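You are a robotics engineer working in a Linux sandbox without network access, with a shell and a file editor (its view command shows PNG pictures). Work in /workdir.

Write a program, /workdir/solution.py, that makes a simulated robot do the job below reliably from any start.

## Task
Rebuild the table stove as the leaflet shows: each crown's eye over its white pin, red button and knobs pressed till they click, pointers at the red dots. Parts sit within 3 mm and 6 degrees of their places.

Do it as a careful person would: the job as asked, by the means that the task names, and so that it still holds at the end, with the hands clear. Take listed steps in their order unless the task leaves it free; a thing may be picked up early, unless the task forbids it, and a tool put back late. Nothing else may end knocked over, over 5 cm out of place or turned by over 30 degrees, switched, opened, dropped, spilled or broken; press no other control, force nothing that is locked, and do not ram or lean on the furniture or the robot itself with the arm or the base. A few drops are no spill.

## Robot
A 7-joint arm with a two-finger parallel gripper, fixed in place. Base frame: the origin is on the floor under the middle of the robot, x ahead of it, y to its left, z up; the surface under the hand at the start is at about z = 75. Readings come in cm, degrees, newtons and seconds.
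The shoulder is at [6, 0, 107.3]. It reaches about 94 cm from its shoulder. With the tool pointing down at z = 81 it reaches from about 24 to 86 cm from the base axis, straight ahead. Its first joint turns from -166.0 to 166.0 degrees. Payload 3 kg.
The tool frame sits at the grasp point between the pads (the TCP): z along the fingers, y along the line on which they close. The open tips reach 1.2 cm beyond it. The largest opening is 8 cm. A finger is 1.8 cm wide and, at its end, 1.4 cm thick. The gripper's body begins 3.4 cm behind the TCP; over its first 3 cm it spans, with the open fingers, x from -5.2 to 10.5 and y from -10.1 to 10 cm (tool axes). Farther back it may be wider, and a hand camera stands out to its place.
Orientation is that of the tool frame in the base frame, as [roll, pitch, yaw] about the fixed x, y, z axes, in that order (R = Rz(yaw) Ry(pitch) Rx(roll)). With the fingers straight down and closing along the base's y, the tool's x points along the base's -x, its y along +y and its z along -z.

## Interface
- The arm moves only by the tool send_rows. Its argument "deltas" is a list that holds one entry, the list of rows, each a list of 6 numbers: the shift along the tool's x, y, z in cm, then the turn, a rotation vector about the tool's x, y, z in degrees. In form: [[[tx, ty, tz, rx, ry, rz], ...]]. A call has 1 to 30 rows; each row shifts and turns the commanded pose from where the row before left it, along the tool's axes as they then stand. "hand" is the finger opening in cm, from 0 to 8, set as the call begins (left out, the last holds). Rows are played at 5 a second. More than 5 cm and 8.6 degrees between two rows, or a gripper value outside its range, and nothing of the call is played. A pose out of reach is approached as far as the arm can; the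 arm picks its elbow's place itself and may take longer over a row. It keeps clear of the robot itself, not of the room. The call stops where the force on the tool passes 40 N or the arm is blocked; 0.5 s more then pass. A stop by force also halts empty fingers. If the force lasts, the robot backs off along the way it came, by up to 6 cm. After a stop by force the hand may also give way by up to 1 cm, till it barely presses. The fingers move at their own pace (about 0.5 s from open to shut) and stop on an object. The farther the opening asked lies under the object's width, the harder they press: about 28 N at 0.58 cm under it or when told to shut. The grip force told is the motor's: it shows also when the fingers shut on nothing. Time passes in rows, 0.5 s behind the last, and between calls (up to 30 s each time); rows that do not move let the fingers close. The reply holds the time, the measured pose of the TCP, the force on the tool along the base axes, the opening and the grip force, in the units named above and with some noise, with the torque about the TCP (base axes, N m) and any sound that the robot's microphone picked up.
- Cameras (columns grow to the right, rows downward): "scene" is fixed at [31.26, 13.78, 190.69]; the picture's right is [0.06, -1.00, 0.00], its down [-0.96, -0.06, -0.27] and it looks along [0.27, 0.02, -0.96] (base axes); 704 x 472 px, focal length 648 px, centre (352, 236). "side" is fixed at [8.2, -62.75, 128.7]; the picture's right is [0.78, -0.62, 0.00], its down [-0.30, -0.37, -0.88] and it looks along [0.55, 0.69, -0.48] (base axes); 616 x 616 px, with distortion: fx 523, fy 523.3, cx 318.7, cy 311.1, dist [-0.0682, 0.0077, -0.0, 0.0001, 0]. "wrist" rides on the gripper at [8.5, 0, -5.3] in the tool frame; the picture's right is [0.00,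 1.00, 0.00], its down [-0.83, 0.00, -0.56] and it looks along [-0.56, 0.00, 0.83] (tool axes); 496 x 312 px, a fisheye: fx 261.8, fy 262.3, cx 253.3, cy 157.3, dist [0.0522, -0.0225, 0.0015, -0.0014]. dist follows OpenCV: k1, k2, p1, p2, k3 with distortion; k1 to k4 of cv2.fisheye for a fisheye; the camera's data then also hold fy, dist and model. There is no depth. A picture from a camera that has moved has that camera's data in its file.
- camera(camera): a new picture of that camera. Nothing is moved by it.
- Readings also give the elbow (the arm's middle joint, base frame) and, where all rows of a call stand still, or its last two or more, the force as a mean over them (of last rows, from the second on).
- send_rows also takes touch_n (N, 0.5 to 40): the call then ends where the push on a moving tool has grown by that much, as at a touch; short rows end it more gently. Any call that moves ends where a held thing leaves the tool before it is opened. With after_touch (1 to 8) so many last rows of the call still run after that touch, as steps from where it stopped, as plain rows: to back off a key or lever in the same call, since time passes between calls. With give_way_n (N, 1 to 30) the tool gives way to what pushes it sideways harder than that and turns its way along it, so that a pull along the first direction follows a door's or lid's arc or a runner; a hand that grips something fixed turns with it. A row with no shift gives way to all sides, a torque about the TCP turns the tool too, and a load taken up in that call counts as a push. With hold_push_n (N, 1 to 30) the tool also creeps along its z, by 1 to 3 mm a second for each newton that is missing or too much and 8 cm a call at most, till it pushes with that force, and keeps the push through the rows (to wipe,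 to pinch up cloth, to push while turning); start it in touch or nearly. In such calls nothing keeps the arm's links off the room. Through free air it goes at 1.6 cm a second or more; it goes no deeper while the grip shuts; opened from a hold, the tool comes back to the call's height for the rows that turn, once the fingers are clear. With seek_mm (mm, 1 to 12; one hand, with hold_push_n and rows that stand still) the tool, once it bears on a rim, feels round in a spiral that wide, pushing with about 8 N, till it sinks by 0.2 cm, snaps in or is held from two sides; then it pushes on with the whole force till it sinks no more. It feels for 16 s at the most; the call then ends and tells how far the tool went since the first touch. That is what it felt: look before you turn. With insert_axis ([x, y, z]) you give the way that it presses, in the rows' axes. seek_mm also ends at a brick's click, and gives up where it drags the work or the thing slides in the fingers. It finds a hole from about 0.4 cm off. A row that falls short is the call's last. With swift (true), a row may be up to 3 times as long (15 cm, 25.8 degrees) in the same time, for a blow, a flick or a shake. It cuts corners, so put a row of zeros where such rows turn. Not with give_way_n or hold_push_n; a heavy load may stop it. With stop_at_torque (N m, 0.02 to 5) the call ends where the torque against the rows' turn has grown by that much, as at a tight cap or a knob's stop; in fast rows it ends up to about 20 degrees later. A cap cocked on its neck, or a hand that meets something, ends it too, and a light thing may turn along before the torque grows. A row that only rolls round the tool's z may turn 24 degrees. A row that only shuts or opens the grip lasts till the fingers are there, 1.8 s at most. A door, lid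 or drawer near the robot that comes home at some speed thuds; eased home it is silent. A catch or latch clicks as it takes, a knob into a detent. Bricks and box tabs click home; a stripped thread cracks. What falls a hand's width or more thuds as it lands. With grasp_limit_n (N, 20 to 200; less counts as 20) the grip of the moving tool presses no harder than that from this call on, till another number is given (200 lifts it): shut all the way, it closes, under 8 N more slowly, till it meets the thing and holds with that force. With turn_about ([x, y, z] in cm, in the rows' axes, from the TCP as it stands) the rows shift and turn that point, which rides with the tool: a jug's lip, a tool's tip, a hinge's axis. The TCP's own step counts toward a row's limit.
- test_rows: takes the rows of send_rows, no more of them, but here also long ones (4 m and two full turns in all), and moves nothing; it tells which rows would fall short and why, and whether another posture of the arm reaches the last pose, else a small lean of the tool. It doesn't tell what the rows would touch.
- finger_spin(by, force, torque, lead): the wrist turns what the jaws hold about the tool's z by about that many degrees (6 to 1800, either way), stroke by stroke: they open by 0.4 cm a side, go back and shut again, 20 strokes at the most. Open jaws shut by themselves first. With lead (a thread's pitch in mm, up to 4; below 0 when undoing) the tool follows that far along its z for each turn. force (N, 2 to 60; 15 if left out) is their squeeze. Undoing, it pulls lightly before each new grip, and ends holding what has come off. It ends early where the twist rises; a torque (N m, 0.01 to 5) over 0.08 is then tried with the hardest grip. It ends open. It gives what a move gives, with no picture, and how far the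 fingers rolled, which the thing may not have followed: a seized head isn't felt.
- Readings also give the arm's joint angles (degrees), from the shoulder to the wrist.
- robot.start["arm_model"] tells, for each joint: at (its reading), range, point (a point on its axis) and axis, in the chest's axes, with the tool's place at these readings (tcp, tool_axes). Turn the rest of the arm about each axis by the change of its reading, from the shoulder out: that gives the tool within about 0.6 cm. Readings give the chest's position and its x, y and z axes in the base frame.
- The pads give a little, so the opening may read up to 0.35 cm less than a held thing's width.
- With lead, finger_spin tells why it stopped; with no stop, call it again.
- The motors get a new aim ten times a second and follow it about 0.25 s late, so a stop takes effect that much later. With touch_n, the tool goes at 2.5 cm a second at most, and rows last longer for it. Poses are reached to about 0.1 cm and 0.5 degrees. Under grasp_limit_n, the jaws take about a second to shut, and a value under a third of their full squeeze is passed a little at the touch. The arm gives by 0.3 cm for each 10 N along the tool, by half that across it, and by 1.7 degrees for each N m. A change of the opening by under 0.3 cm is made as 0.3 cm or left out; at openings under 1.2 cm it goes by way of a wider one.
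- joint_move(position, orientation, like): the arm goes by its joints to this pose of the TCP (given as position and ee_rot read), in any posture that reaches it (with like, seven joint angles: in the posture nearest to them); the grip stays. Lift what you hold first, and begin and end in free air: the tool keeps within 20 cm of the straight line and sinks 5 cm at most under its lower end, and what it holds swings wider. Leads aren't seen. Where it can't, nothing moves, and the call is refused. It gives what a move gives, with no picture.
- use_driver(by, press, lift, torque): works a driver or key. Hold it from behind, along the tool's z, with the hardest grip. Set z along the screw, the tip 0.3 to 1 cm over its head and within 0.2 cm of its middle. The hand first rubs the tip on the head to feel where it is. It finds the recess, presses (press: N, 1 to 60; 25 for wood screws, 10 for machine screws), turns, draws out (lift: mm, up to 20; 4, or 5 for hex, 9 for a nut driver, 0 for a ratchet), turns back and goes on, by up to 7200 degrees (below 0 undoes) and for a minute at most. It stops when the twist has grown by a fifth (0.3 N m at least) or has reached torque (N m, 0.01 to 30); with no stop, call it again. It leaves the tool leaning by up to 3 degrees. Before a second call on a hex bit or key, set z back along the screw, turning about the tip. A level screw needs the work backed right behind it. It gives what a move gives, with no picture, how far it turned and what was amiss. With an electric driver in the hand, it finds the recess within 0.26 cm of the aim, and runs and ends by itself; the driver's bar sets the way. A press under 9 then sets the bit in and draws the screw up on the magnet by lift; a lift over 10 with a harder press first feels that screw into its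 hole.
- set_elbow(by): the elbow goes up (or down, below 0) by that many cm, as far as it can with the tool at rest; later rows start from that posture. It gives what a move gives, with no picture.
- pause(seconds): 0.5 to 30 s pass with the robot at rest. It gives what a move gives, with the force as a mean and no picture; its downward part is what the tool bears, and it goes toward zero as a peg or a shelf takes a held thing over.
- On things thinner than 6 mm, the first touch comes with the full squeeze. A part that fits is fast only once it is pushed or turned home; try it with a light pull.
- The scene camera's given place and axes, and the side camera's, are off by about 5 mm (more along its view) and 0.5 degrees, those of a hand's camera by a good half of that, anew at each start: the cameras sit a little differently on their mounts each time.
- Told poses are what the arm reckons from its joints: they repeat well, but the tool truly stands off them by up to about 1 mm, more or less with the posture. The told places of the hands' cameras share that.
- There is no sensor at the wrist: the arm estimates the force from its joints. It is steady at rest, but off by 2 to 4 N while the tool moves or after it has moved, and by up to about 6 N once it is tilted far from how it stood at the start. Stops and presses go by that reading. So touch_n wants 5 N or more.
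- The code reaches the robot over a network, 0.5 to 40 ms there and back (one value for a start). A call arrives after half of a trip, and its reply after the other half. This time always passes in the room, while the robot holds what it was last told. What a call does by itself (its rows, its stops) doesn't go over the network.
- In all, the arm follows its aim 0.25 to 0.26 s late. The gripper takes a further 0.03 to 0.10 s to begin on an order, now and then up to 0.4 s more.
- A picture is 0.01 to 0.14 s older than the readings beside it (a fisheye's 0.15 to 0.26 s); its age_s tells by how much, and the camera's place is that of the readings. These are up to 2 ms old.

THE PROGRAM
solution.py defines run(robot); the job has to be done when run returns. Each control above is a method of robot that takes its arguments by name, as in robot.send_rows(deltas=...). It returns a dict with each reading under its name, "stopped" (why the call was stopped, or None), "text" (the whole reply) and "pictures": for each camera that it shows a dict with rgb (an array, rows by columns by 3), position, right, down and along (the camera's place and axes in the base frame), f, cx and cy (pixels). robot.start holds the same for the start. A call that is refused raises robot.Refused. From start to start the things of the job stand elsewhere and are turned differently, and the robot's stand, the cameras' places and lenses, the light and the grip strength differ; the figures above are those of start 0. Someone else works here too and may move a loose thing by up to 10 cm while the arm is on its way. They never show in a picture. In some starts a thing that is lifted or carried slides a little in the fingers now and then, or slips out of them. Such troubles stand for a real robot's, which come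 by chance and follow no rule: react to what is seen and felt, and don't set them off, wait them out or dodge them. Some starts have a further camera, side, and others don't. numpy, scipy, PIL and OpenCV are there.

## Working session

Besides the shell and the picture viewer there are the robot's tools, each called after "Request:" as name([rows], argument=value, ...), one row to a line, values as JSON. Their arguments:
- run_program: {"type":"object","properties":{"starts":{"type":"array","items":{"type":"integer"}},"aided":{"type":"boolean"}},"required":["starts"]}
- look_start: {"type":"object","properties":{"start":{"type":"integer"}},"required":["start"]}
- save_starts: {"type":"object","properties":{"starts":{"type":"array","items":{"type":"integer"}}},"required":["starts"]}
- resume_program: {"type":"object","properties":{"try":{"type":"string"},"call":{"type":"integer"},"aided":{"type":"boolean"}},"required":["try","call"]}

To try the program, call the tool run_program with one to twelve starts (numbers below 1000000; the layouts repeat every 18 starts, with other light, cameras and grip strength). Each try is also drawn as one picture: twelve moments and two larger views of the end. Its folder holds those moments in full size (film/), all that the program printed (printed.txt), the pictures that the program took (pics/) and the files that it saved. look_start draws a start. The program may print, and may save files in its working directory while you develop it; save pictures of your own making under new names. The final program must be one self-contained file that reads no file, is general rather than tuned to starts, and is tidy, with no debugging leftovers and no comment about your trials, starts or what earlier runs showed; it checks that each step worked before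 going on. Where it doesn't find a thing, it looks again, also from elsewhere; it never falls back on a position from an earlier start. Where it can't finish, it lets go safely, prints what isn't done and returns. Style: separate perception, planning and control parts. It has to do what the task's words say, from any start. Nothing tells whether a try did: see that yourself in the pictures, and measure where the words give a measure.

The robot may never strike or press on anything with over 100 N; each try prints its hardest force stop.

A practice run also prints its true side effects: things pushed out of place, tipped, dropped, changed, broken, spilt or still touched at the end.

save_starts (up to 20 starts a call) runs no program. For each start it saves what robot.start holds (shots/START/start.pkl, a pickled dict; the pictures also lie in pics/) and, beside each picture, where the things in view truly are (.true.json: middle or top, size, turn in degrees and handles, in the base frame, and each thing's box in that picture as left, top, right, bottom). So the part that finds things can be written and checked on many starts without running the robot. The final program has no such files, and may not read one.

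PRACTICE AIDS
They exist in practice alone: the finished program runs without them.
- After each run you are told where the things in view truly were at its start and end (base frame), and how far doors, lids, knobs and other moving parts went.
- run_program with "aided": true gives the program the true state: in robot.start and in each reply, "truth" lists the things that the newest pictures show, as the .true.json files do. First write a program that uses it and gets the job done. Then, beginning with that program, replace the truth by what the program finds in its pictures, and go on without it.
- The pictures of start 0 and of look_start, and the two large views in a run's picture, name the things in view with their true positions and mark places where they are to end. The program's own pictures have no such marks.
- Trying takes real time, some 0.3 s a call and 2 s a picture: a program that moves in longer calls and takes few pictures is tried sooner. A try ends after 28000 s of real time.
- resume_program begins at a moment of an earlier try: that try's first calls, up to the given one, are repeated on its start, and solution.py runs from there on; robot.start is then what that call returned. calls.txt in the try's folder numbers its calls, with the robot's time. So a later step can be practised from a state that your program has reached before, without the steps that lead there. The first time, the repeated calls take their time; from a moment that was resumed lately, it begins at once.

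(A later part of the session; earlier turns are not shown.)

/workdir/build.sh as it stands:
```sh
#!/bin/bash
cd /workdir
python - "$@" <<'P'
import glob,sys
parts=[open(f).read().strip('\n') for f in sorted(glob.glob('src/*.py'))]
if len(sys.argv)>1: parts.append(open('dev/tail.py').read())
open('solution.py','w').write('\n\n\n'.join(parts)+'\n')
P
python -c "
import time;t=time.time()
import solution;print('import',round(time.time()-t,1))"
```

```bash
cd /workdir; cat src/e_planning.py
```

```text
# ============================================================================
# Planning: postures, clearances, viewpoints, grasps and paths
# ============================================================================

DOWN = pose(rotation=np.diag([-1.0, 1.0, -1.0]))
UPPER_ARM, FOREARM, FOREARM_KINK = 32.66, 39.28, 12.1
WRIST_BACK, WRIST_ASIDE, WRIST_RADIUS = 20.7, 8.8, 6.5
ROLL_LIMITS = (-209, 119)
TRAVEL_MARGIN, SAG = 1.5, 15
ROW_SHIFT, ROW_TURN = 4.0, 8.0
CARRY_SHIFT, DESCENT_SHIFT = 2.5, 1.2  # shorter rows with a part in the hand, and on the way down
HANGING_CLOTH = np.array([(0, 0, 20.0)])  # the hem of a pinched cloth, in the tool's frame


def penalty(value, limit, easy):
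    """Nothing on the easy side, rising to 1 at the limit, and endless beyond it."""
    share = (value - easy) / (limit - easy)
    return math.inf if share > 1 else max(share, 0.0) ** 2


def lean_and_heading(tool):
    """Split the tool's orientation into a lean from the vertical and the heading of its camera."""
    axis = np.cross(-UP, tool[:3, 2])
    lean = unit(axis) * math.radians(angle_between(-UP, tool[:3, 2]))
    return lean, yaw_of(twist(np.r_[0, 0, 0, -lean]) @ tool @ DOWN)


class Posture:
    """The arm with its elbow up and the tool at a given pose."""

    def __init__(self, shoulder, tool):
        axis = tool[:3, 2]
        flange = tool[:3, 3] - WRIST_BACK * axis
        outward = unit((flange - shoulder) * [1, 1, 0])
        aside = outward
        for _ in range(4):
            self.wrist = flange - WRIST_ASIDE * aside
            line = self.wrist - shoulder
            self.reach = np.linalg.norm(line)
            cosine = (self.reach ** 2 + FOREARM ** 2 - UPPER_ARM ** 2) / (2 * self.reach * FOREARM)
            pitch = math.asin(line[2] / self.reach) - math.acos(min(cosine, 1.0)) - math.radians(FOREARM_KINK)
            forearm = unit(line * [1, 1, 0]) * math.cos(pitch) + UP * math.sin(pitch)
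            aside = unit(forearm - axis * (forearm @ axis))
        self.bend = angle_between(forearm, axis)
        self.swivel = angle_between(aside, outward - axis * (outward @ axis))
        roll = math.degrees(math.atan2(aside @ tool[:3, 1], -aside @ tool[:3, 0]))
        self.roll = wrap(roll - np.mean(ROLL_LIMITS)) + np.mean(ROLL_LIMITS)
        self.bearing = math.degrees(math.atan2(outward[1], outward[0]))
        self.cost = (penalty(self.reach, 70.7, 68.0) + penalty(self.reach, 28, 36)
                     + penalty(self.bend, 14, 30) + penalty(self.swivel, 60, 25)
                     + penalty(self.roll, ROLL_LIMITS[0] + 10, ROLL_LIMITS[0] + 35)
                     + penalty(self.roll, ROLL_LIMITS[1] - 10, ROLL_LIMITS[1] - 35))


class Room:
    """What the hand has to keep clear of."""

    FENCE = Model([Box((-90, -25, -5), (-61, 60, 90)), Box((61, -25, -5), (90, 60, 90)),
                   Box((-90, 36, -5), (90, 60, 90))])

    def __init__(self, workplace, shoulder, *without):
        self.shoulder, self.board, self.stove = shoulder, workplace.board, workplace.stove
        self.bulky = [(TABLE, np.eye(4)), (STOVE_BODY, self.stove), (BOARD, self.board),
                      (self.FENCE, self.board), (LEAFLET, workplace.leaflet)]
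        things = [carry(T, cloud_of(model, 0.7 if model is STOVE_BODY else 0.35))
                  for model, T in workplace.bodies(*without)]
        self.things = np.vstack(things)
        self.top = self.things[:, 2].max()
        self.clouds = [*things, carry(workplace.leaflet, cloud_of(LEAFLET, 1.0))]
        self.extents = [(cloud.min(0), cloud.max(0)) for cloud in self.clouds]

    @staticmethod
    def cells(points):
        return tuple(np.clip(np.round(points[:, :2]).astype(int) + 120, 0, 240).T)

    def relief(self):
        """For each square centimetre, the height of the tallest thing near it."""
        heights = np.full((241, 241), TABLE_LEVEL + 3.5, np.float32)
        np.maximum.at(heights, self.cells(self.things), self.things[:, 2])
        return cv2.dilate(heights, np.ones((7, 7)))

    def rise_needed(self, points):
        """How far the points have to go up to pass over what is under them."""
        return (self.relief[self.cells(points)] + TRAVEL_MARGIN - points[:, 2]).max()

    def clearances(self, model, T):
        """Distances, up to 1.5 cm, between a model at pose T and each thing near it."""
        points = carry(T, cloud_of(model, 3.0))
        found = [body.distance(carry(inverse(B), points), 1.5).min() for body, B in self.bulky]
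        low, high, back = points.min(0) - 1.5, points.max(0) + 1.5, inverse(T)
        for cloud, (least, most) in zip(self.clouds, self.extents):
            if (least < high).all() and (most > low).all():
                near = cloud[((cloud > low) & (cloud < high)).all(1)]
                found.append(model.distance(carry(back, near), 1.5).min(initial=1.5))
        return found

    def arm_clearances(self, tool):
        wrist = Posture(self.shoulder, tool).wrist[None]
        return [*self.clearances(PALM, tool),
                *(body.distance(carry(inverse(B), wrist), 9)[0] - WRIST_RADIUS for body, B in self.bulky)]

    def is_free(self, tool, opening, margin):
        return min(self.arm_clearances(tool) + self.clearances(fingers(round(opening, 1)), tool)) > margin

    def cost(self, tool, opening, least=0.1):
        """Grows as the hand gets near things; the fingers may come as near as `least`."""
        cost = sum(penalty(c, 0.25, 1.2) for c in self.arm_clearances(tool))
        if cost < math.inf:
            cost += sum(penalty(c, least, 0.7) for c in self.clearances(fingers(round(opening, 1)), tool)) / 2
        return cost


def backed_off(tool, distance):
    """The tool drawn back as steeply as it can without moving across its fingers."""
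    across = tool[:3, 1]
    return pose(unit(UP - across * across[2]) * distance) @ tool


def viewpoints(room, mount, point, distance, tilts, heading):
    """Tool poses from which the wrist camera looks at a point from different sides, one for each tilt."""
    stove_back = inverse(room.stove)
    around = carry(stove_back, point + 2.0 * np.array([q[:3, 0] for q in QUARTERS]))
    aim = inverse(pose(carry(mount, (0, -1.0, distance))))
    chosen = []
    for wanted in tilts:
        options = []
        for azimuth, tilt in itertools.product(range(0, 360, 15), {wanted, wanted + 12, wanted + 24, wanted - 12}):
            tool = pose(point) @ turn("z", azimuth) @ turn("y", -tilt) @ DOWN @ aim
            apart = min([abs(wrap(azimuth - other)) for other, _ in chosen], default=180)
            cost = (Posture(room.shoulder, tool).cost + abs(tilt - wanted) / 20
                    + 3 * penalty(apart, 0, 90) + abs(wrap(azimuth - heading)) / 400)
            if cost < math.inf:
                cost += 4 * STOVE_BODY.hides(around, carry(stove_back @ tool, mount[:3, 3])).mean()
                options.append((cost, azimuth, tool))
        for _, azimuth, tool in sorted(options, key=lambda option: option[0]):
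            if room.is_free(tool, 8.0, 1.4):
                chosen.append((azimuth, tool))
                heading = azimuth
                break
    return [tool for _, tool in chosen]


class Grasp(NamedTuple):
    """The tool's pose in a part's frame, as the fingers close and once the part hangs in them."""
    take: np.ndarray
    hold: np.ndarray
    width: float
    opening: float
    cost: float


class Plan(NamedTuple):
    """A grasp, and the one of a part's twin poses that it is meant for."""
    grasp: Grasp
    source: np.ndarray


def pinch(frame, tip, tilt, width, gap_each_side, cost=0.0):
    """Pads that close along the frame's y on its z axis, the middle of their tips at height `tip`."""
    tool = frame @ shift(z=tip) @ turn("y", tilt) @ DOWN @ shift(z=-1.2)
    return Grasp(tool, tool, width, width + 2 * gap_each_side, cost + (tilt / 30) ** 2)


def ring_grasps():
    """Pinches on the sloping wall; once lifted, the wall lies flat against the pads."""
    for flip, (lean, tip, cost) in itertools.product((0, 180), ((15, 0.8, 0.0), (7, 0.72, 0.3), (0, 0.7, 0.6))):
        take = shift(0, -5.55, tip) @ turn("x", lean) @ turn("z", flip) @ DOWN @ shift(z=-1.2)
        hold = shift(0, -5.89, 1.86) @ turn("x", 29) @ turn("z", flip) @ DOWN
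        yield Grasp(take, hold, 0.15, 2.2, cost)


def support_grasps():
    """Pinches on the corner of a post and its arm, best with the camera over the support."""
    for flip, tilt in itertools.product((0, 180), range(-36, 37, 6)):
        corner = QUARTERS[0] @ shift(6.55 + 0.015 * tilt * (1 if flip else -1)) @ turn("z", flip)
        yield pinch(corner, 2.75 + abs(tilt) / 80, tilt, 0.68, 0.7, 1.0 if flip else 0.0)


def crown_grasps(kind):
    """Pinches across the crown, clear of its eye and best with the eye in the camera's sight."""
    eye = Model(kind.model.solids[1:]).skin(0.3)
    for angle, tilt in itertools.product(range(0, 360, 5), range(-36, 37, 4)):
        grasp = pinch(turn("z", angle), 1.15, tilt, 2 * kind.radius, 0.4, 0.3 * (0 < angle < 180))
        clearance = fingers(grasp.width).distance(carry(inverse(grasp.take), eye), 1.0).min()
        if clearance > 0.15:
            yield grasp._replace(cost=grasp.cost + penalty(clearance, 0.15, 0.7))


def lid_grasps(kind):
    return (pinch(np.eye(4), 0.78, tilt, 2 * kind.radius, 0.5) for tilt in range(-28, 29, 4))


def knob_grasps():
    """Pinches on the bar: across it or, failing that, along it."""
    for angle, tilt in itertools.product(range(0, 360, 90), range(-30, 31, 6)):
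        across = angle % 180 == 90
        yield pinch(turn("z", angle), 1.55, tilt, 1.2 if across else 3.4, 0.6, 0.0 if across else 2.0)


def button_grasps():
    """Pinches across the button; the slanted ones also take it when it lies on its side."""
    return (pinch(np.eye(4), 0.5 + abs(tilt) / 120, tilt, 1.8, 0.6) for tilt in range(-48, 49, 6))


def rim_grasps(kind):
    """Pinches across a small part from any side, for one that has tumbled; the nearer its top the better."""
    core = kind.core.skin(0.35)
    heights = core[np.hypot(*core[:, :2].T) > kind.radius - 0.03, 2]
    waist = shift(z=(heights.min() + heights.max()) / 2)
    angles = range(0, 360, 10) if kind.marks else [0]
    for angle, tilt in itertools.product(angles, range(-180, 180, 6)):
        for aside, depth in ((0, 0.6), (0, 0.3), (0.45, 0.35), (-0.45, 0.35), (0.65, 0.2), (-0.65, 0.2)):
            tool = waist @ turn("z", angle) @ turn("y", tilt) @ DOWN @ shift(aside, 0, depth - 1.2)
            yield Grasp(tool, tool, 2 * kind.radius, 2 * kind.radius + 1.0, 4 + abs(tilt) / 6 + 2 * abs(aside) - depth)


def with_sidesteps(grasps):
    """The grasps, and the same with the pads moved sideways to get past something close by."""
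    return [g._replace(take=g.take @ shift(x), hold=g.hold @ shift(x), cost=g.cost + 3 * abs(x))
            for g in grasps for x in (0, -0.35, 0.35)]


GRASPS = {RING: list(ring_grasps()), SUPPORT: list(support_grasps()),
          KNOB: with_sidesteps(knob_grasps()), BUTTON: with_sidesteps(button_grasps()),
          **{kind: list(crown_grasps(kind)) for kind in (LARGE_CROWN, SMALL_CROWN)},
          **{kind: with_sidesteps(lid_grasps(kind)) for kind in (LARGE_LID, SMALL_LID)}}


def twins(kind, T):
    """The poses in which a part looks as it does at T."""
    return [T @ turn("z", angle) for angle in range(0, 360, kind.period or 10)]


def nearest_twin(kind, T, other):
    return min(twins(kind, T), key=lambda twin: gap(twin, other)[1])


def release_opening(grasp):
    return max(grasp.width + 0.9, 1.3)


def easiest(room, poses, grip, opening, bound=math.inf, least=0.1):
    """The cost of the easiest of a part's poses for a hand at `grip`, and that pose."""
    options = sorted(((Posture(room.shoulder, T @ grip).cost, T) for T in poses), key=lambda option: option[0])
    best = None
    for cost, T in options:
        if cost >= bound:
            break
        cost += room.cost(T @ grip, opening, least)
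        if cost < bound:
            above = backed_off(T @ grip, 4.0)
            cost += room.cost(above, opening) + Posture(room.shoulder, above).cost
        if cost < bound:
            bound, best = cost, T
    return (math.inf, None) if best is None else (bound, best)


def plan_release(room, kind, targets, grasp, bound=math.inf):
    """The easiest of the target poses to let a part go in, and its cost."""
    least = -0.45 if kind is RING else 0.05
    return easiest(room, targets, grasp.hold, release_opening(grasp), bound, least)


def can_hold(room, kind, poses, grasps):
    """Whether one of the grasps brings a part to one of the poses."""
    return any(plan_release(room, kind, poses, grasp)[1] is not None for grasp in grasps)


def plan_grasp(room, part, targets=None, shunned=(), least=0.1):
    """The easiest way to take a part and, if `targets` lists poses for its pose, to bring it to one of them."""
    kind, bound, best = part.kind, math.inf, None
    tumbled = targets is None and not kind.wide and lean_of(part.pose) > 25
    sources = np.array(twins(kind, part.pose))
    for grasp in sorted([*GRASPS[kind], *(rim_grasps(kind) if tumbled else ())], key=lambda g: g.cost):
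        if grasp.cost >= bound:
            break
        tools = sources @ grasp.take
        handy = (tools[:, 2, 2] < -0.5) & (np.abs(tools[:, 2, 1]) < (0.2 if tumbled else 0.7))
        poses = [T for T, tool in zip(sources[handy], tools[handy])
                 if not any(distance < 2 and angle < 12 for distance, angle in (gap(tool, s) for s in shunned))]
        cost, source = easiest(room, poses, grasp.take, grasp.opening, bound - grasp.cost, least)
        if source is not None and targets is not None:
            cost += plan_release(room, kind, targets(source), grasp, bound - grasp.cost - cost)[0]
        if cost < math.inf:
            bound, best = grasp.cost + cost, Plan(grasp, source)
    return best


def free_spots(workplace, room, part):
    """Level, empty places in easy reach where a part can be set down, the nearest first."""
    rim = (part.kind.radius + 2) * np.array([T[:3, 0] for T in QUARTERS])
    taken, spots = np.vstack([room.things[::7], workplace.reserved]), []
    for spot in workplace.spots(3.0):
        levels, on_board = workplace.ground(spot + rim), carry(inverse(workplace.board), spot)
        if (np.ptp(levels) < 0.1 and 40 < np.linalg.norm((spot - room.shoulder)[:2]) < 68
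                and -30 < on_board[1] < 10 and abs(on_board[0]) < 45):
            space = distance_to(taken, spot) - part.kind.radius
            if space > 3:
                crowding = 4 * max(0.0, 10 - space)
                spots.append((crowding + np.linalg.norm(spot - part.middle), shift(*spot[:2], levels[0])))
    return [spot for _, spot in sorted(spots, key=lambda entry: entry[0])]


def plan_set_down(room, kind, grasp, spots):
    """The pose over one of the spots in which a held part is let go, as low and upright as can be."""
    ways = itertools.product(range(0, 121, 10), (0.0, 0.5, 2.0))
    for lean, drop in sorted(ways, key=lambda way: way[0] + 15 * way[1]):
        leans = [twist(np.r_[0, 0, 0, grasp.hold[:3, 1] * math.radians(angle)]) for angle in (lean, -lean)]
        tipped = min(leans, key=lambda T: (T @ grasp.hold)[2, 2]) @ pose(-kind.middle)
        raised = shift(z=drop - carry(tipped, kind.cloud)[:, 2].min()) @ tipped
        for spot in spots:
            _, resting = plan_release(room, kind, [spot @ turn("z", yaw) @ raised for yaw in range(0, 360, 15)], grasp)
            if resting is not None:
                return resting
    return None


def place_at_edge(room, home):
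    """A place about on the table's front edge, on the side of a cloth's home and in easy reach."""
    side = np.sign(carry(inverse(room.board), home)[0])
    places = (room.board @ shift(side * x, BOUNDS[0, 1], -BOARD_HEIGHT) for x in range(36, 48))
    return min(places, key=lambda T: abs(distance_to(T[None, :3, 3], room.shoulder) - 55))


def hooked_on(edge):
    """The pose of a support that rests on an edge with two posts hanging down in front of it."""
    return edge @ shift(0, 3.8, -0.92) @ turn("x", 11)


def swing_to_trail(anchor, support, snag):
    """The turn about the vertical, in degrees, after which a support's cloth trails away from the edge."""
    x, y, _ = (snag - support) @ anchor[:3, :3]
    return math.degrees(math.atan2(x, y))


def grasps_under(cloth, support):
    """The tool's poses for those grasps of a support that a cloth is in the way of."""
    tools = (T @ grasp.take for T in twins(SUPPORT, support) for grasp in GRASPS[SUPPORT][::2])
    return [tool for tool in tools if distance_to(cloth, tool[:3, 3]) < 1.5]


def lane_between(workplace, start, end):
    """The points of the table that a cloth may sweep on its way."""
    line = np.linspace(start, end, 30)
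    return np.array([spot for spot in workplace.spots(2.0) if distance_to(line, spot) < 19])


def reaching_out(room, point, heading=None):
    """The tool at a point, leaning in or out no more than it should; by default its camera is on the far side."""
    bearing = math.degrees(math.atan2(point[1] - room.shoulder[1], point[0] - room.shoulder[0]))
    swivel = turn("z", 180 if heading is None else heading - bearing)
    tools = {lean: pose(point) @ turn("z", bearing) @ turn("y", -lean) @ swivel @ DOWN for lean in range(-15, 61, 3)}
    costs = {lean: Posture(room.shoulder, tool).cost + abs(lean) / 15 for lean, tool in tools.items()}
    return next((tools[lean] for lean in sorted(costs, key=costs.get)
                 if costs[lean] + room.cost(tools[lean], 0.0, -1) < math.inf), None)


def first_in_reach(room, points, level):
    """The tool at a level over the first of the points that it reaches."""
    tools = (reaching_out(room, (x, y, level)) for x, y, _ in points)
    return next((tool for tool in tools if tool is not None), None)


def pull_direction(room, support, snag):
    """The level direction of a pull on a snag that neither swings a hooked support nor slides it along the edge."""
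    return unit((snag - support + 30 * room.board[:3, 1]) * [1, 1, 0])


def plan_pinch(room, support, snag, cloth):
    """The tool's pose that pinches a cloth well inside its hem, about 9 cm behind its snag."""
    way = pull_direction(room, support, snag)
    around = np.array([(np.linalg.norm(cloth - point, axis=1) < 2.5).mean() for point in cloth])
    costs = (np.linalg.norm(cloth - snag - 9 * way, axis=1) + 15 * (1 - around / around.max())
             + 5 * np.maximum(5.5 - (cloth - snag) @ way, 0))
    x, y, _ = cloth[np.argmin(costs)]
    return reaching_out(room, (x, y, TABLE_LEVEL + 2.0), yaw_of(room.board) + 90)


def plan_pull(room, support, snag, pinch):
    """The waypoints in reach of a slightly rising pull that starts with enough slack to wind the cloth."""
    way, first = pull_direction(room, support, snag), max(distance_to(snag[None], pinch) - 4, 5)
    points = ((*(snag + way * (first + far))[:2], TABLE_LEVEL + 2.9 + 0.13 * far) for far in np.arange(0, 24, 2.6))
    return list(itertools.takewhile(lambda tool: tool is not None, (reaching_out(room, point) for point in points)))


def plan_cloth_pickup(room, heap):
    """The tool's pose that pinches a cloth as near to its middle as the arm reaches."""
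    points = np.linspace(heap.mean(0), heap.mean(0) + 6 * unit((room.shoulder - heap.mean(0)) * [1, 1, 0]), 7)
    return first_in_reach(room, [point for point in points if distance_to(heap, point) < 2], TABLE_LEVEL + 3.2)


def plan_cloth_release(room, start, home):
    """The tool's pose that lays a cloth down nearest to its home; it lands beyond the leaning fingers."""
    aim = home + 3.5 * unit((room.shoulder - home) * [1, 1, 0])
    return first_in_reach(room, np.linspace(aim, start, 40), TABLE_LEVEL + 4.5)


def rake_stroke(workplace, cloth, home):
    """The poses of a support that pushes a cloth home, two posts ahead and dipped to the ground."""
    way = (home - cloth.mean(0)) * [1, 1, 0]
    along = (cloth - home) @ unit(way)
    facing = turn("z", math.degrees(math.atan2(way[1], way[0]))) @ turn("y", 7)
    poses = []
    for front in np.arange(np.percentile(along, 2) - 3, 0, 0.7):
        T = pose(home + unit(way) * (front - 5.3)) @ facing
        points = carry(T, SUPPORT.cloud)
        ground = np.max([workplace.ground(points + unit(way) * ahead) for ahead in (-1, 0, 1)], axis=0)
        poses.append(shift(z=0.25 + (ground - points[:, 2]).max()) @ T)
        if np.maximum(along, front + 3.5).mean() > 0:
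            break
    return poses


def plan_stroke(room, stroke, grasp):
    """The tool's poses along as much of a held support's stroke as is in reach."""
    for count in range(len(stroke), 4, -1):
        _, end = plan_release(room, SUPPORT, twins(SUPPORT, stroke[count - 1]), grasp)
        if end is not None:
            return [T @ inverse(stroke[count - 1]) @ end @ grasp.hold for T in stroke[:count]]
    return None


def straight(start, goal, step=ROW_SHIFT, step_turn=ROW_TURN):
    """Poses along a straight line, one for each row."""
    distance, angle = gap(start, goal)
    count = max(1, math.ceil(distance / step - 0.05), math.ceil(angle / step_turn - 0.05))
    return [blend(start, goal, (k + 1) / count) for k in range(count)]


def sweep(shoulder, start, roll, goal, step=ROW_SHIFT):
    """Poses from start to goal that turn the hand the way round that its last joint allows."""
    (lean0, heading0), (lean1, heading1) = lean_and_heading(start), lean_and_heading(goal)
    first, last = Posture(shoulder, start), Posture(shoulder, goal)
    wanted = wrap(last.bearing - first.bearing) - (last.roll - roll)
    swing = wanted + wrap(heading1 - heading0 - wanted)
    angle = abs(swing) + math.degrees(np.linalg.norm(lean1 - lean0))
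    count = max(1, math.ceil(gap(start, goal)[0] / step), math.ceil(angle / ROW_TURN))
    return [twist(np.r_[start[:3, 3] + s * (goal[:3, 3] - start[:3, 3]), lean0 + s * (lean1 - lean0)])
            @ turn("z", heading0 + s * swing) @ DOWN for s in np.arange(1, count + 1) / count]


def through(poses, step):
    """Poses along straight lines from each of the given ones to the next."""
    return [T for A, B in zip(poses, poses[1:]) for T in straight(A, B, step)]


def load_of(kind, grasp):
    """The points of a held part in the tool's frame, as it hangs and as it may sag between the pads."""
    points = carry(inverse(grasp.hold), cloud_of(kind.model, 1.0))
    return np.vstack([carry(turn("y", angle), points) for angle in (-SAG, 0, SAG)])


def route(room, start, roll, goal, opening, load=None):
    """Legs that rise, cross over what is in the way and come down to the goal; None if there is no way.

    `load` holds the points of a held part in the tool's frame.  The empty hand crosses above
    everything; a part is carried slowly and no higher than it needs to be.
    """
    hand = [cloud_of(PALM, 3.0), cloud_of(fingers(round(opening, 1)), 3.0)]
    points = np.vstack(hand if load is None else [*hand, load])
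    step = ROW_SHIFT if load is None else CARRY_SHIFT
    direct, hub = [start, *sweep(room.shoulder, start, roll, goal, 0.9 * step)], carry(room.board, (0, -10, 0))
    bulge = np.sqrt(np.abs(np.sin(np.linspace(0, np.pi, len(direct)))))
    for extra, detour in itertools.product((0, 8), (0, 0.25, 0.5, 0.9)):
        path = [shift(*(detour * share * (hub - T[:3, 3])[:2])) @ T for T, share in zip(direct, bulge)]
        levels = np.array([T[2, 3] + room.rise_needed(carry(T, points)) for T in path])
        if load is None:
            levels = np.maximum(levels, [room.top + TRAVEL_MARGIN - (points @ T[2, :3]).min() for T in path])
        levels = np.minimum(np.maximum.accumulate(levels), np.maximum.accumulate(levels[::-1])[::-1])
        levels = maximum_filter1d(levels, 3) + extra
        path = [shift(z=max(0.0, level - T[2, 3])) @ T for T, level in zip(path, levels)]
        reaches = np.array([Posture(room.shoulder, T).reach for T in path])
        in_reach = (reaches > min(27, reaches[0] - 1, reaches[-1] - 1)) & (reaches < 71.2)
        if in_reach[1:-1].all() and all(room.is_free(T, opening, 0.8) for T in path[1:-1]):
            legs = [straight(start, path[0], step), through(path, step), straight(path[-1], goal, DESCENT_SHIFT)]
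            return [leg for leg, begin in zip(legs, (start, path[0], path[-1])) if max(gap(begin, leg[-1])) > 0.3]
    return None


def drawn_in(bearing, roll=0.0):
    """A pose high and near to the robot, clear of everything on the table."""
    return turn("z", bearing) @ shift(44, 0, 112) @ turn("z", -roll) @ DOWN
```

```bash
cd /workdir; cat src/f_control.py; cat dev/x5.py dev/mk.py
```

```text
# ============================================================================
# Control: moving, touching and gripping
# ============================================================================

TOUCH_FORCE, TAUT_FORCE, SEEK_FORCE, PRESS_FORCE = 6.0, 8.0, 10.0, 30.0
TUGS = 4
CLEAR_LEVEL = TABLE_LEVEL + 23
GIVE = 0.035  # cm by which the arm yields for each newton along the tool


class Setback(Exception):
    """A step did not go as planned."""


class Impasse(Exception):
    """The job can't be finished."""


class Arm:
    def __init__(self, robot):
        self.robot, self.state = robot, robot.start
        chest = pose(robot.start["chest position"], np.array(robot.start["chest axes"]).T)
        self.shoulder = carry(chest, robot.start["arm_model"]["point"][1])
        self.opening, self.clicks = robot.start["grip_width"], 0

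    @property
    def pose(self):
        return pose(self.state["position"], Rotation.from_euler("xyz", self.state["ee_rot"], degrees=True).as_matrix())

    @property
    def roll(self):
        return self.state["joint angles"][6]

    @property
    def elbow_drift(self):
        return abs(self.state["joint angles"][2])

    @property
    def heading(self):
        return lean_and_heading(self.pose)[1]

    @property
    def width(self):
        return self.state["grip_width"]

    @property
    def empty(self):
        """Whether the fingers have met."""
        return self.width < 0.05

    def play(self, poses, **options):
        """Go through the poses, a row for each; False if the robot stopped on the way."""
        self.opening = options.get("hand", self.opening)
        steps = [untwist(inverse(A) @ B) for A, B in zip([self.pose, *poses], poses)]
        rows = [[*map(float, step[:3]), *map(math.degrees, step[3:])] for step in steps]
        for first in range(0, len(rows), 30):
            self.state = self.robot.send_rows(deltas=[rows[first:first + 30]], **options)
            self.clicks += any(word in str(self.state.get("heard")) for word in ("snap", "click"))
            if self.state["stopped"]:
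                return False
        return True

    def follow(self, poses, **options):
        """Go through poses in free air."""
        if not self.play(poses, **options):
            raise Setback(f"the arm was stopped ({self.state['stopped']})")
        distance, angle = gap(self.pose, poses[-1])
        if distance > 1.0 or angle > 4:
            raise Setback("the arm fell short of its goal")

    def settle(self, goal, step=2.0):
        """Go to a pose in free air as exactly as the arm can."""
        self.follow(straight(self.pose, goal, step))
        distance, angle = gap(self.pose, goal)
        if distance > 0.06 or angle > 0.3:
            self.follow([goal])

    def rise_to(self, level):
        """Go straight up as far towards a level as the arm gets."""
        if self.pose[2, 3] < level - 0.5:
            self.play(straight(self.pose, shift(z=level - self.pose[2, 3]) @ self.pose, CARRY_SHIFT))

    def draw_in(self, bearing):
        """Go by the joints to a pose near the robot, with the elbow straight over the arm."""
        roll = float(np.clip(self.roll, *np.add(ROLL_LIMITS, (30, -30))))
        goal = drawn_in(bearing, roll)
        self.rise_to(CLEAR_LEVEL)
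        self.state = self.robot.joint_move(
            position=goal[:3, 3].tolist(), like=[bearing, -30, 0, 142, 0, 68, roll],
            orientation=Rotation.from_matrix(goal[:3, :3]).as_euler("xyz", degrees=True).tolist())
        if gap(self.pose, goal)[0] > 3:
            raise Setback("the arm could not be drawn in")

    def rest(self):
        """Stand still; returns the mean force on the tool."""
        self.play([self.pose] * 3)
        return np.array(self.state.get("mean force", self.state["force"]))

    def grip(self, opening):
        if opening != self.opening:
            self.play([self.pose] * 4, hand=float(opening))

    def feel(self, way, step, force=TOUCH_FORCE):
        """Move by the vector `way` until something is touched; True if it was."""
        start = self.pose
        return not self.play(straight(start, pose(way) @ start, step), touch_n=force)

    def seek(self, direction):
        """Bear on a rim and feel round in a small spiral till the held part sinks in."""
        axis = self.pose[:3, :3].T @ direction
        self.play([self.pose] * 3, hold_push_n=SEEK_FORCE, seek_mm=3.0, insert_axis=axis.tolist())

    def pinch_up(self):
        """Bear lightly on what the open fingers touch and shut them."""
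        self.play([self.pose] * 6, hold_push_n=TOUCH_FORCE + 2)
        self.play([self.pose] * 6, hold_push_n=TOUCH_FORCE + 2, hand=0.0)

    def tug(self, poses, least):
        """Pull through close-set poses, past the first `least` only while something resists.

        Where the arm is held back, it eases off and pulls again.
        """
        done, tugs = 0, 0
        while done < len(poses) and tugs < TUGS and (done < least or math.hypot(*self.state["force"][:2]) > TAUT_FORCE):
            if self.play(poses[done:done + 4]):
                done += 4
            else:
                done, tugs, least = max(done - 8, 0), tugs + 1, max(least, done + 4)
                self.play(straight(self.pose, poses[done], 0.5))

    def press_until_click(self, direction, idle):
        """Push harder step by step till a click is heard or the force allowed is reached."""
        for _ in range(12):
            if self.clicks or (idle - self.state["force"]) @ direction > PRESS_FORCE:
                break
            self.play([pose(direction * 0.08 * k) @ self.pose for k in (1, 2)])

    def ease(self, direction, idle):
        """Take the push along a direction off the tool."""
        push = (idle - self.state["force"]) @ direction
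        if push > 4:
            self.play([pose(-direction * GIVE * (push - 3)) @ self.pose])


class Cameras:
    def __init__(self, robot, arm):
        self.robot, self.arm = robot, arm
        self.mount = inverse(arm.pose) @ View(robot.start["pictures"]["wrist"]).told
        self.corrections = {}

    def view(self, name):
        return View(self.robot.camera(camera=name)["pictures"][name], self.corrections.get(name))

    def wrist(self):
        """A wrist picture taken at rest, with the fingers masked out."""
        self.arm.rest()
        return self.view("wrist").behind([(finger_shadow(self.arm.width), self.arm.pose)])

def _run(robot):
    j=_job(robot); j.get_bearings=lambda:None
    try:
        j.rebuild(); j.park()
    except (Setback,Impasse) as e: print(e); j.let_go()
    print(j.undone())
# usage: mk.py exp.py run@call [run@call ...] ; builds a dev solution.py which resumes with injected state
import sys,pickle,base64,glob,os,subprocess,numpy as np
os.chdir('/workdir'); snaps=[]
for a in sys.argv[2:]:
    run,call=a.split('@'); f=f'dev/snap/{run}.pkl'
    if not os.path.exists(f): f=f'runs/{run}/snap.pkl'
    S=pickle.load(open(f,'rb')); k=max(c for c in S if c<=int(call)); s=dict(S[k])
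    log=pickle.load(open(f'runs/{run}/rec.pkl','rb')); i=int(call)
    while 'position' not in log[i][2]: i-=1
    s['at']=log[i][2]['position']; s['name']=a
    if os.path.exists(f'dev/snap/{run}.extra.pkl'): s.update(pickle.load(open(f'dev/snap/{run}.extra.pkl','rb')))
    snaps.append(s)
subprocess.run(['./build.sh','dev'],stdout=subprocess.DEVNULL)
open('solution.py','a').write(f'''
import base64
_STATES=pickle.loads(base64.b64decode({base64.b64encode(pickle.dumps(snaps))!r}))
def _job(robot):
    s=min(_STATES,key=lambda s:np.linalg.norm(np.array(s['at'])-robot.start['position'])); _print('state',s['name'])
    a=Arm.__new__(Arm); a.robot=robot; a.state=robot.start; a.shoulder=s['shoulder']; a.opening=robot.start['grip_width']; a.clicks=0
    c=Cameras.__new__(Cameras); c.robot=robot; c.arm=a; c.mount=s['mount']; c.corrections=s['corr']
    A0,C0,V0=Arm,Cameras,View; g=globals(); g['Arm']=lambda r:a; g['Cameras']=lambda r,x:c; g['View']=lambda p:None
    class R: start={{'pictures':{{'scene':None}}}}
    j=Job(R); g['Arm'],g['Cameras'],g['View']=A0,C0,V0
    w=j.place; w.stove,w.board,w.leaflet=s['stove'],s['board'],s['leaflet']; j.side=s['side']; j.s=s
    for p,(T,seated) in zip(w.parts,s['parts']): p.pose,p.seated=T,seated
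    return j
def _tr(robot,tag,cam='scene'):
    r=robot.camera(camera=cam)
    _print(f"#{{len(_R[0].log)-1}}",tag,[(t['name'][:6],t['centre'],t.get('yaw'),t.get('tilt')) for t in r.get('truth',[]) if any(x in t['name'] for x in ('napkin','towel','support','board')) and t['centre'][2]<83.9 and not (t['name'][0]=='r' and abs(t['centre'][1]+28.6)<1)])
'''+open(sys.argv[1]).read())
```

```bash
cd /workdir; ./build.sh dev; cp -r src /tmp/src_v13
```

```text
import 0.7
```

Request:
run_program(starts=[163,164,169,177,187])

```text
start 163: the program ran to its end; ended at 1108 s after 712 calls; force stops 0; side effects: none; picture: runs/067_start163/film.png
truly, at the start (base frame, cm): cream table stove middle [62.7, 21.0, 80.0], turned -90.0 degrees; steel drip ring middle [56.5, 56.0, 76.9], turned -90.0 degrees; large brass crown middle [77.4, 44.4, 77.2], turned -115.0 degrees; large black burner lid middle [68.2, 44.6, 76.9], turned -90.0 degrees; round pan support middle [73.5, 56.2, 78.5], turned -100.0 degrees; steel drip ring middle [54.5, -20.1, 76.9], turned 172.0 degrees; small brass crown middle [77.4, -2.3, 77.2], turned -65.0 degrees; small black burner lid middle [68.2, -2.6, 76.9], turned -90.0 degrees; round pan support middle [78.3, -17.0, 78.0], turned 7.0 degrees; black stove knob middle [60.5, 44.6, 77.4], turned -60.0 degrees; black stove knob middle [58.4, -10.0, 77.4], turned 101.0 degrees; red spark button middle [55.4, -5.6, 77.1], turned -168.0 degrees
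truly, at the end (base frame, cm): cream table stove middle [62.7, 21.0, 80.0], turned -90.0 degrees; steel drip ring middle [65.1, 29.8, 82.4], turned -160.0 degrees; large brass crown middle [65.6, 29.8, 83.2], turned -90.0 degrees; large black burner lid middle [65.1, 29.9, 84.3], turned 136.0 degrees; round pan support middle [65.1, 29.9, 84.0], turned 0.0 degrees; steel drip ring middle [65.2, 12.1, 82.4], turned -152.0 degrees; small brass crown middle [65.6, 12.2, 83.2], turned -91.0 degrees; small black burner lid middle [65.0, 12.3, 84.3], turned 160.0 degrees; round pan support middle [65.0, 12.3, 84.0], turned 0.0 degrees; black stove knob middle [53.4, 29.8, 83.0], turned -90.0 degrees; black stove knob middle [53.4, 12.2, 83.0], turned -89.0 degrees; red spark button middle [53.4, 21.0, 82.6], turned -128.0 degrees
#712 t1108 >>> The stove is rebuilt.

start 164: the program ran to its end; ended at 1123 s after 725 calls; force stops 0; side effects: none; picture: runs/067_start164/film.png
truly, at the start (base frame, cm): cream table stove middle [67.7, 16.0, 80.0], turned -90.0 degrees; steel drip ring middle [61.5, 51.0, 76.9], turned -90.0 degrees; large brass crown middle [82.4, 39.4, 77.2], turned -115.0 degrees; large black burner lid middle [73.2, 39.6, 76.9], turned -90.0 degrees; round pan support middle [78.5, 51.2, 78.5], turned -100.0 degrees; steel drip ring middle [52.5, -18.4, 76.7], turned 143.0 degrees; small brass crown middle [81.7, -9.8, 77.2], turned 61.0 degrees; small black burner lid middle [73.2, -7.6, 76.9], turned -90.0 degrees; round pan support middle [83.8, -24.5, 78.0], turned 14.0 degrees; black stove knob middle [65.5, 39.6, 77.4], turned -60.0 degrees; black stove knob middle [65.5, -7.6, 77.4], turned -120.0 degrees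; red spark button middle [63.9, -12.5, 77.1], turned 161.0 degrees; grey stove board middle [70.7, 16.0, 75.6], turned -90.0 degrees
truly, at the end (base frame, cm): cream table stove middle [67.7, 16.0, 80.0], turned -90.0 degrees; steel drip ring middle [70.1, 24.9, 82.4], turned -170.0 degrees; large brass crown middle [70.7, 24.9, 83.2], turned -90.0 degrees; large black burner lid middle [70.2, 24.9, 84.3], turned -2.0 degrees; round pan support middle [70.1, 24.8, 84.0], turned 0.0 degrees; steel drip ring middle [70.1, 7.2, 82.4], turned 103.0 degrees; small brass crown middle [70.6, 7.2, 83.2], turned -90.0 degrees; small black burner lid middle [70.0, 7.3, 84.3], turned 140.0 degrees; round pan support middle [70.2, 7.2, 84.0], turned 0.0 degrees; black stove knob middle [58.4, 24.8, 83.0], turned -90.0 degrees; black stove knob middle [58.4, 7.2, 83.0], turned -90.0 degrees; red spark button middle [58.4, 16.0, 82.6], turned 27.0 degrees
#725 t1124 >>> The stove is rebuilt.

start 169: the program ran to its end; ended at 1281 s after 836 calls; force stops 12, the hardest at 51 N; side effects: none; picture: runs/067_start169/film.png
truly, at the start (base frame, cm): cream table stove middle [55.6, 9.8, 79.5], turned -93.0 degrees; steel drip ring middle [56.5, 46.0, 76.9], turned -90.0 degrees; large brass crown middle [77.4, 34.4, 77.2], turned -115.0 degrees; large black burner lid middle [68.2, 34.6, 76.9], turned -90.0 degrees; round pan support middle [79.6, 50.6, 78.0], turned -122.0 degrees; steel drip ring middle [56.9, -25.7, 76.9], turned 89.0 degrees; small brass crown middle [77.4, -12.4, 77.2], turned -65.0 degrees; small black burner lid middle [68.2, -12.6, 76.9], turned -90.0 degrees; round pan support middle [75.3, -28.6, 78.0], turned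 -81.0 degrees; black stove knob middle [60.5, 34.6, 77.4], turned -60.0 degrees; black stove knob middle [49.7, -12.6, 77.4], turned 176.0 degrees; red spark button middle [47.5, -20.3, 75.9], turned 180.0 degrees
truly, at the end (base frame, cm): cream table stove middle [55.5, 9.8, 79.5], turned -93.0 degrees; steel drip ring middle [58.2, 18.5, 82.1], turned -169.0 degrees; large brass crown middle [58.6, 18.4, 83.0], turned -93.0 degrees; large black burner lid middle [58.0, 18.4, 84.0], turned -55.0 degrees; round pan support middle [58.0, 18.5, 83.7], turned 88.0 degrees; steel drip ring middle [57.4, 0.8, 82.1], turned -177.0 degrees; small brass crown middle [57.9, 0.8, 83.0], turned -93.0 degrees; small black burner lid middle [57.4, 0.8, 84.0], turned -21.0 degrees; round pan support middle [57.2, 0.9, 83.7], turned 177.0 degrees; black stove knob middle [46.5, 19.0, 81.9], turned -93.0 degrees; black stove knob middle [45.7, 1.4, 81.9], turned -92.0 degrees; red spark button middle [46.1, 10.2, 81.5], turned -163.0 degrees
#836 t1280 >>> The stove is rebuilt.

start 177: the program ran to its end; ended at 1245 s after 790 calls; force stops 0; side effects: none; picture: runs/067_start177/film.png
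truly, at the start (base frame, cm): cream table stove middle [62.7, 21.0, 80.0], turned -90.0 degrees; steel drip ring middle [56.5, 56.0, 76.9], turned -90.0 degrees; large brass crown middle [77.4, 44.4, 77.2], turned -115.0 degrees; large black burner lid middle [68.2, 44.6, 76.9], turned -90.0 degrees; round pan support middle [73.5, 56.2, 78.5], turned -100.0 degrees; steel drip ring middle [48.5, -18.9, 76.6], turned -17.0 degrees; small brass crown middle [77.4, -2.3, 77.2], turned -65.0 degrees; small black burner lid middle [68.2, -2.6, 76.9], turned -90.0 degrees; round pan support middle [77.9, -22.6, 78.0], turned -68.0 degrees; black stove knob middle [60.5, 44.6, 77.4], turned -60.0 degrees; black stove knob middle [61.5, -9.2, 77.4], turned 6.0 degrees; red spark button middle [53.5, -4.9, 77.1], turned -132.0 degrees
truly, at the end (base frame, cm): cream table stove middle [62.7, 21.0, 80.0], turned -90.0 degrees; steel drip ring middle [65.1, 29.8, 82.4], turned -175.0 degrees; large brass crown middle [65.7, 29.8, 83.2], turned -90.0 degrees; large black burner lid middle [65.1, 29.9, 84.3], turned 135.0 degrees; round pan support middle [65.0, 29.8, 84.0], turned 0.0 degrees; steel drip ring middle [65.1, 12.1, 82.4], turned -27.0 degrees; small brass crown middle [65.6, 12.2, 83.2], turned -90.0 degrees; small black burner lid middle [65.1, 12.2, 84.3], turned -60.0 degrees; round pan support middle [65.1, 12.2, 84.0], turned -90.0 degrees; black stove knob middle [53.4, 29.8, 83.0], turned -90.0 degrees; black stove knob middle [53.4, 12.2, 83.0], turned -90.0 degrees; red spark button middle [53.4, 21.0, 82.6], turned -62.0 degrees
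#340 t513 >>> The right pan support: it is no longer where it was.
#402 t614 >>> The right pan support: it is no longer where it was.
#790 t1245 >>> The stove is rebuilt.

start 187: the program ran to its end; ended at 1481 s after 939 calls; force stops 4, the hardest at 45 N; side effects: none; picture: runs/067_start187/film.png
truly, at the start (base frame, cm): cream table stove middle [55.6, 9.8, 79.5], turned -93.0 degrees; steel drip ring middle [56.5, 46.0, 76.9], turned -90.0 degrees; large brass crown middle [77.4, 34.4, 77.2], turned -115.0 degrees; large black burner lid middle [68.2, 34.6, 76.9], turned -90.0 degrees; round pan support middle [79.5, 50.6, 78.0], turned -122.0 degrees; steel drip ring middle [56.9, -25.7, 76.9], turned 89.0 degrees; small brass crown middle [77.4, -12.3, 77.2], turned -65.0 degrees; small black burner lid middle [68.2, -12.6, 76.9], turned -90.0 degrees; round pan support middle [75.3, -28.5, 78.0], turned -81.0 degrees; black stove knob middle [60.5, 34.6, 77.4], turned -60.0 degrees; black stove knob middle [49.7, -12.6, 77.4], turned 176.0 degrees; red spark button middle [47.5, -20.3, 75.9], turned 180.0 degrees; grey stove board middle [65.7, 11.0, 75.6], turned -90.0 degrees
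truly, at the end (base frame, cm): cream table stove middle [55.5, 9.8, 79.5], turned -93.0 degrees; steel drip ring middle [58.1, 18.3, 82.1], turned -161.0 degrees; large brass crown middle [58.6, 18.5, 83.0], turned -92.0 degrees; large black burner lid middle [58.0, 18.5, 84.0], turned 120.0 degrees; round pan support middle [58.0, 18.5, 83.7], turned 177.0 degrees; steel drip ring middle [57.4, 0.8, 82.1], turned 179.0 degrees; small brass crown middle [57.8, 0.9, 83.0], turned -93.0 degrees; small black burner lid middle [57.2, 1.0, 84.0], turned -106.0 degrees; round pan support middle [57.3, 0.9, 83.7], turned 178.0 degrees; black stove knob middle [46.5, 19.0, 81.9], turned -92.0 degrees; black stove knob middle [45.7, 1.4, 81.9], turned -93.0 degrees; red spark button middle [46.1, 10.2, 81.5], turned 173.0 degrees
#277 t405 >>> The left pan support: it slipped out of the fingers.
#346 t538 >>> The left pan support: it is no longer where it was.
#939 t1481 >>> The stove is rebuilt.
```

```bash
cd /workdir; cat dev/f.sh; grep -v "fit in\|identify\|turn in" runs/067_start177/log.txt | awk -F'[# ]' '$2>=296 && $2<=580' | cut -c1-200
```

```text
#!/bin/bash
grep -v "  fit in\|  identify\|turn in\|is_home\|candidates\|find_snag\|swing_to\|draw_in" /workdir/runs/$1/log.txt | awk -F'[# ]' -v a=$2 -v b=$3 '$2>=a && $2<b' | cut -c1-${4:-180}
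#296 t439 find_table_edge 0.92 (23.59 -25.66 74.95 yaw -90.3 lean 0.0) [0.00 0.45 -0.03 | -0.0 0.0 -0.1]
#296 t439 find_snag [7.2 0.6 0. ]
#296 t439 swing_to_trail -5
#306 t452 examine right knob at [61.3 -9.2 76.6] -> True (61.38 -9.11 76.25 yaw 5.7 lean 0.1)
#306 t452 plan_grasp right knob cost 0.0 [-0.00 -0.13 2.74 | 4.7 4.7 -89.9] head -84 lean 6 reach 48.7 bend 30 roll 64
#312 t464   refit score 0.65 marks 0.53 change [0.06 0.00 0.01 | -0.1 0.4 0.4]
#317 t472 plan_set_down (36.11 27.11 75.00 yaw 135.0 lean 0.0) head 45 lean 6 reach 35.0 bend 19 roll -2
#321 t483    ! stopped in row 16: the force on the tool changed by as much  None [36.21, 27.21, 77.84] [1.1, 0.6, 1.0] 1.2 
#334 t501 hole_seen 1.18 (53.40 -4.81 76.23 yaw -0.0 lean 0.0) 2v
#334 t501 hole_seen 1.18 (53.40 -4.81 76.23 yaw -60.5 lean 0.0) 2v
#334 t501 examine red button at [53.3 -4.8 77.1] -> True (53.40 -4.81 76.23 yaw -60.5 lean 0.0)
#334 t501 plan_grasp red button cost 0.2 [0.25 0.00 1.77 | 0.0 12.0 0.0] head -60 lean 12 reach 42.7 bend 30 roll 36
#340 t513   refit score 0.04 marks 1.00 change [-0.05 -0.12 0.00 | -0.0 0.0 0.0]
#340 t513 >>> The right pan support: it is no longer where it was.
#350 t525 examine right pan support at [ 77.8 -22.4  77.8] -> True (77.67 -22.20 75.76 yaw 22.2 lean 7.2)
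#350 t525 is_home right pan support False
#356 t533 look_at_cloth [ 92.  -19.8  76.7] area 240 home [ 90.7 -20.   77.8]
#356 t533 find_snag [7.2 1.  0. ]
#356 t533 swing_to_trail -8
#365 t543 hole_seen 1.14 (53.08 -5.88 77.02 yaw -60.5 lean 2.7) 2v
#365 t543 examine red button at [53.4 -4.8 77.1] -> False (53.40 -4.81 76.23 yaw -60.5 lean 0.0)
#368 t549 take_stock right pan support (77.82 -22.59 75.16 yaw 22.2 lean 6.7); left knob (60.45 44.71 76.20 yaw -58.6 lean 0.6); right knob (36.02 27.35 75.00 yaw 136.8 lean 0.4); red button (62.40 -2
#368 t549 candidates red button [[62.4, -2.0, 77.1], [97.4, 54.6, 75.8], [93.4, 69.5, 75.8], [88.0, 73.2, 75.8], [85.2, 72.7, 75.8]]
#377 t568 hole_seen 1.18 (62.49 -1.97 76.24 yaw -0.0 lean 0.0) 2v
#377 t568 hole_seen 1.18 (62.49 -1.97 76.24 yaw -107.2 lean 0.0) 2v
#377 t568 examine red button at [62.4 -2.  77.1] -> True (62.49 -1.97 76.24 yaw -107.2 lean 0.0)
#377 t568 plan_grasp red button cost 0.0 [-0.13 0.00 1.74 | 0.0 -6.0 0.0] head 103 lean 6 reach 49.2 bend 29 roll -116
#380 t575 draw_in -2 [-4.1, -31.6, 1.1, 142.2, 0.5, 69.5, -4.5]
#384 t581   refit score 0.93 marks 1.00 change [-0.05 0.01 0.03 | 0.2 0.1 -0.0]
#389 t589 plan_set_down (39.16 39.06 75.00 yaw -150.0 lean 0.0) head -150 lean 6 reach 45.6 bend 28 roll -164
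#394 t601    ! stopped in row 16: the force on the tool changed by as much  None [39.32, 39.04, 76.79] [0.4, 0.2, 0.2] 1.69 
#396 t604 plan_grasp right pan support NONE
#396 t604 plan_grasp right pan support cost 0.2 [4.58 4.58 4.07 | 4.7 -11.4 44.8] head 158 lean 17 reach 66.6 bend 69 roll -180
#402 t614   refit score 0.16 marks 0.23 change [0.23 -0.06 0.02 | 1.2 0.9 0.3]
#402 t614 >>> The right pan support: it is no longer where it was.
#412 t628 examine right pan support at [ 77.9 -22.8  77.2] -> True (77.67 -22.20 75.77 yaw 22.2 lean 6.9)
#412 t628 is_home right pan support False
#418 t635 look_at_cloth [ 92.  -19.8  76.7] area 242 home [ 90.7 -20.   77.8]
#418 t635 find_snag [7.2 0.7 0. ]
#418 t635 swing_to_trail -6
#418 t635 plan_grasp right pan support NONE
#418 t635 plan_grasp right pan support cost 0.2 [4.58 4.58 4.07 | 4.7 -11.4 44.8] head 158 lean 18 reach 66.4 bend 70 roll -179
#423 t645   refit score 0.81 marks 0.72 change [-0.08 0.03 0.01 | -0.2 -0.1 0.0]
#429 t653 find_in_hand score 0.80 change [-0.08 -0.06 -0.08 | -0.5 7.8 -3.4] width 0.65
#434 t667    ! stopped in row 16: the force on the tool changed by as much  None [35.37, -20.16, 79.29] [0.0, 1.2, 2.1] 0.65 
#436 t670 advance ==== right pan support False
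#444 t679 examine right pan support at [ 39.9 -24.9  77.2] -> True (39.96 -24.77 75.15 yaw -0.4 lean 0.2)
#444 t679 is_home right pan support False
#450 t692 look_at_cloth [ 53.5 -23.7  76.7] area 325 home [ 90.7 -20.   77.8]
#450 t692 find_snag [ 7.1 -1.3  0. ]
#450 t692 swing_to_trail 11
#450 t692 plan_grasp right pan support cost 1.4 [4.70 4.70 4.12 | -21.2 -8.8 -133.6] head 45 lean 18 reach 36.1 bend 24 roll -136
#455 t699   refit score 0.69 marks 0.72 change [-0.03 -0.04 -0.01 | -0.3 0.0 -0.1]
#462 t708 find_in_hand score 0.62 change [-0.06 -0.05 0.02 | 0.0 -0.1 -0.3] width 0.68
#467 t719    ! stopped in row 16: the force on the tool changed by as much  None [22.02, -30.38, 77.26] [0.6, 0.2, -0.4] 0.68 
#469 t721 advance ==== right pan support False
#477 t732 find_slipped_support 0.63 (27.38 -25.72 74.19 yaw -0.4 lean 12.8)
#477 t732 examine right pan support at [ 27.  -25.7  76.2] -> True (27.38 -25.72 74.19 yaw -0.4 lean 12.8)
#477 t732 is_home right pan support False
#483 t744 look_at_cloth [ 37.9 -24.7  76.7] area 296 home [ 90.7 -20.   77.8]
#483 t744 find_snag [ 7.1 -1.3  0. ]
#483 t744 swing_to_trail 10
#483 t744 plan_pinch (43.32 -27.36 77.00 yaw -72.2 lean 174.0) head -0 lean 6 reach 40.6 bend 23 roll -36
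#487 t755    ! stopped in row 20: the force on the tool changed by as much  None [43.27, -27.41, 76.61] [0.6, -0.8, 0.7] 6.97 
#489 t763 pinch_up [43.25, -27.41, 76.4] [1.5, -2.0, 7.7] width 0.18
#489 t763 plan_pull 10 (39.26 -27.19 77.90 yaw 140.8 lean 171.0) head 141 lean 9 reach 38.3 bend 26 roll -180 -> (62.64 -28.08 80.94 yaw 0.0 lean 180.0) head 154 lean 0 reach 54.7 bend 36 roll -180
#509 t793    tug 0.18 39.3:-1 40.0:-0 40.7:2 41.5:0 42.2:-1 42.9:1 43.8:-1 44.4:0 45.1:1 46.0:1 46.7:-0 47.5:0 48.1:1 48.9:0 49.6:2 50.5:0 51.1:0 51.9:0 52.5:-0
#512 t802 advance ==== right pan support False
#519 t813 find_slipped_support 0.62 (27.96 -25.73 74.25 yaw -0.3 lean 11.7)
#519 t813 examine right pan support at [ 26.9 -25.7  76.2] -> True (27.96 -25.73 74.25 yaw -0.3 lean 11.7)
#519 t813 is_home right pan support False
#525 t826 look_at_cloth [ 42.7 -25.7  76.7] area 314 home [ 90.7 -20.   77.8]
#525 t826 find_snag [ 6.9 -2.2  0. ]
#525 t826 swing_to_trail 18
#525 t826 plan_pinch (43.35 -28.85 77.00 yaw -75.0 lean 177.0) head -0 lean 3 reach 40.5 bend 20 roll -37
#529 t837    ! stopped in row 20: the force on the tool changed by as much  None [43.38, -28.85, 76.44] [-0.6, 2.2, -0.4] 6.99 
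#531 t846 pinch_up [43.4, -28.97, 76.35] [0.7, 1.5, 8.3] width 0.31
#531 t846 plan_pull 10 (39.44 -28.31 77.90 yaw 139.8 lean 171.0) head 140 lean 9 reach 39.1 bend 26 roll -180 -> (62.79 -29.85 80.94 yaw 152.3 lean 171.0) head 152 lean 9 reach 52.7 bend 23 roll -180
#551 t875    tug 0.29 39.4:0 40.1:4 40.8:7 41.4:11 43.0:1 43.1:-0 43.9:1 44.7:-1 45.3:0 46.1:1 46.9:1 47.6:2 48.3:-0 49.1:2 49.8:-2 50.6:-1 51.2:2 52.1:-2 52.7:-1
#554 t885 advance ==== right pan support False
#561 t896 examine right pan support at [ 27.6 -25.7  76.2] -> True (27.75 -27.11 74.18 yaw -0.4 lean 11.6)
#561 t896 is_home right pan support False
#564 t904 look_at_cloth [ 51.7 -28.3  76.7] area 220 home [ 90.7 -20.   77.8]
#569 t908 gauge_heap [ 51.8 -29.9  78. ] outline [ 51.7 -28.3  76.7] volume 735
#569 t908 plan_cloth_pickup (51.82 -29.92 78.20 yaw 146.9 lean 174.0) head 147 lean 6 reach 44.8 bend 15 roll -180
#569 t908 plan_cloth_release (87.27 -19.17 79.50 yaw 166.7 lean 159.0) head 167 lean 21 reach 68.9 bend 32 roll -180
#573 t921    ! stopped in row 25: the force on the tool changed by as much  None [51.87, -29.89, 76.48] [2.0, 1.4, -0.3] 6.99 
#575 t929 pinch_up [52.01, -29.9, 76.43] [2.8, 0.6, 6.7] width 0.34
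#580 t942 advance ==== right pan support False
```

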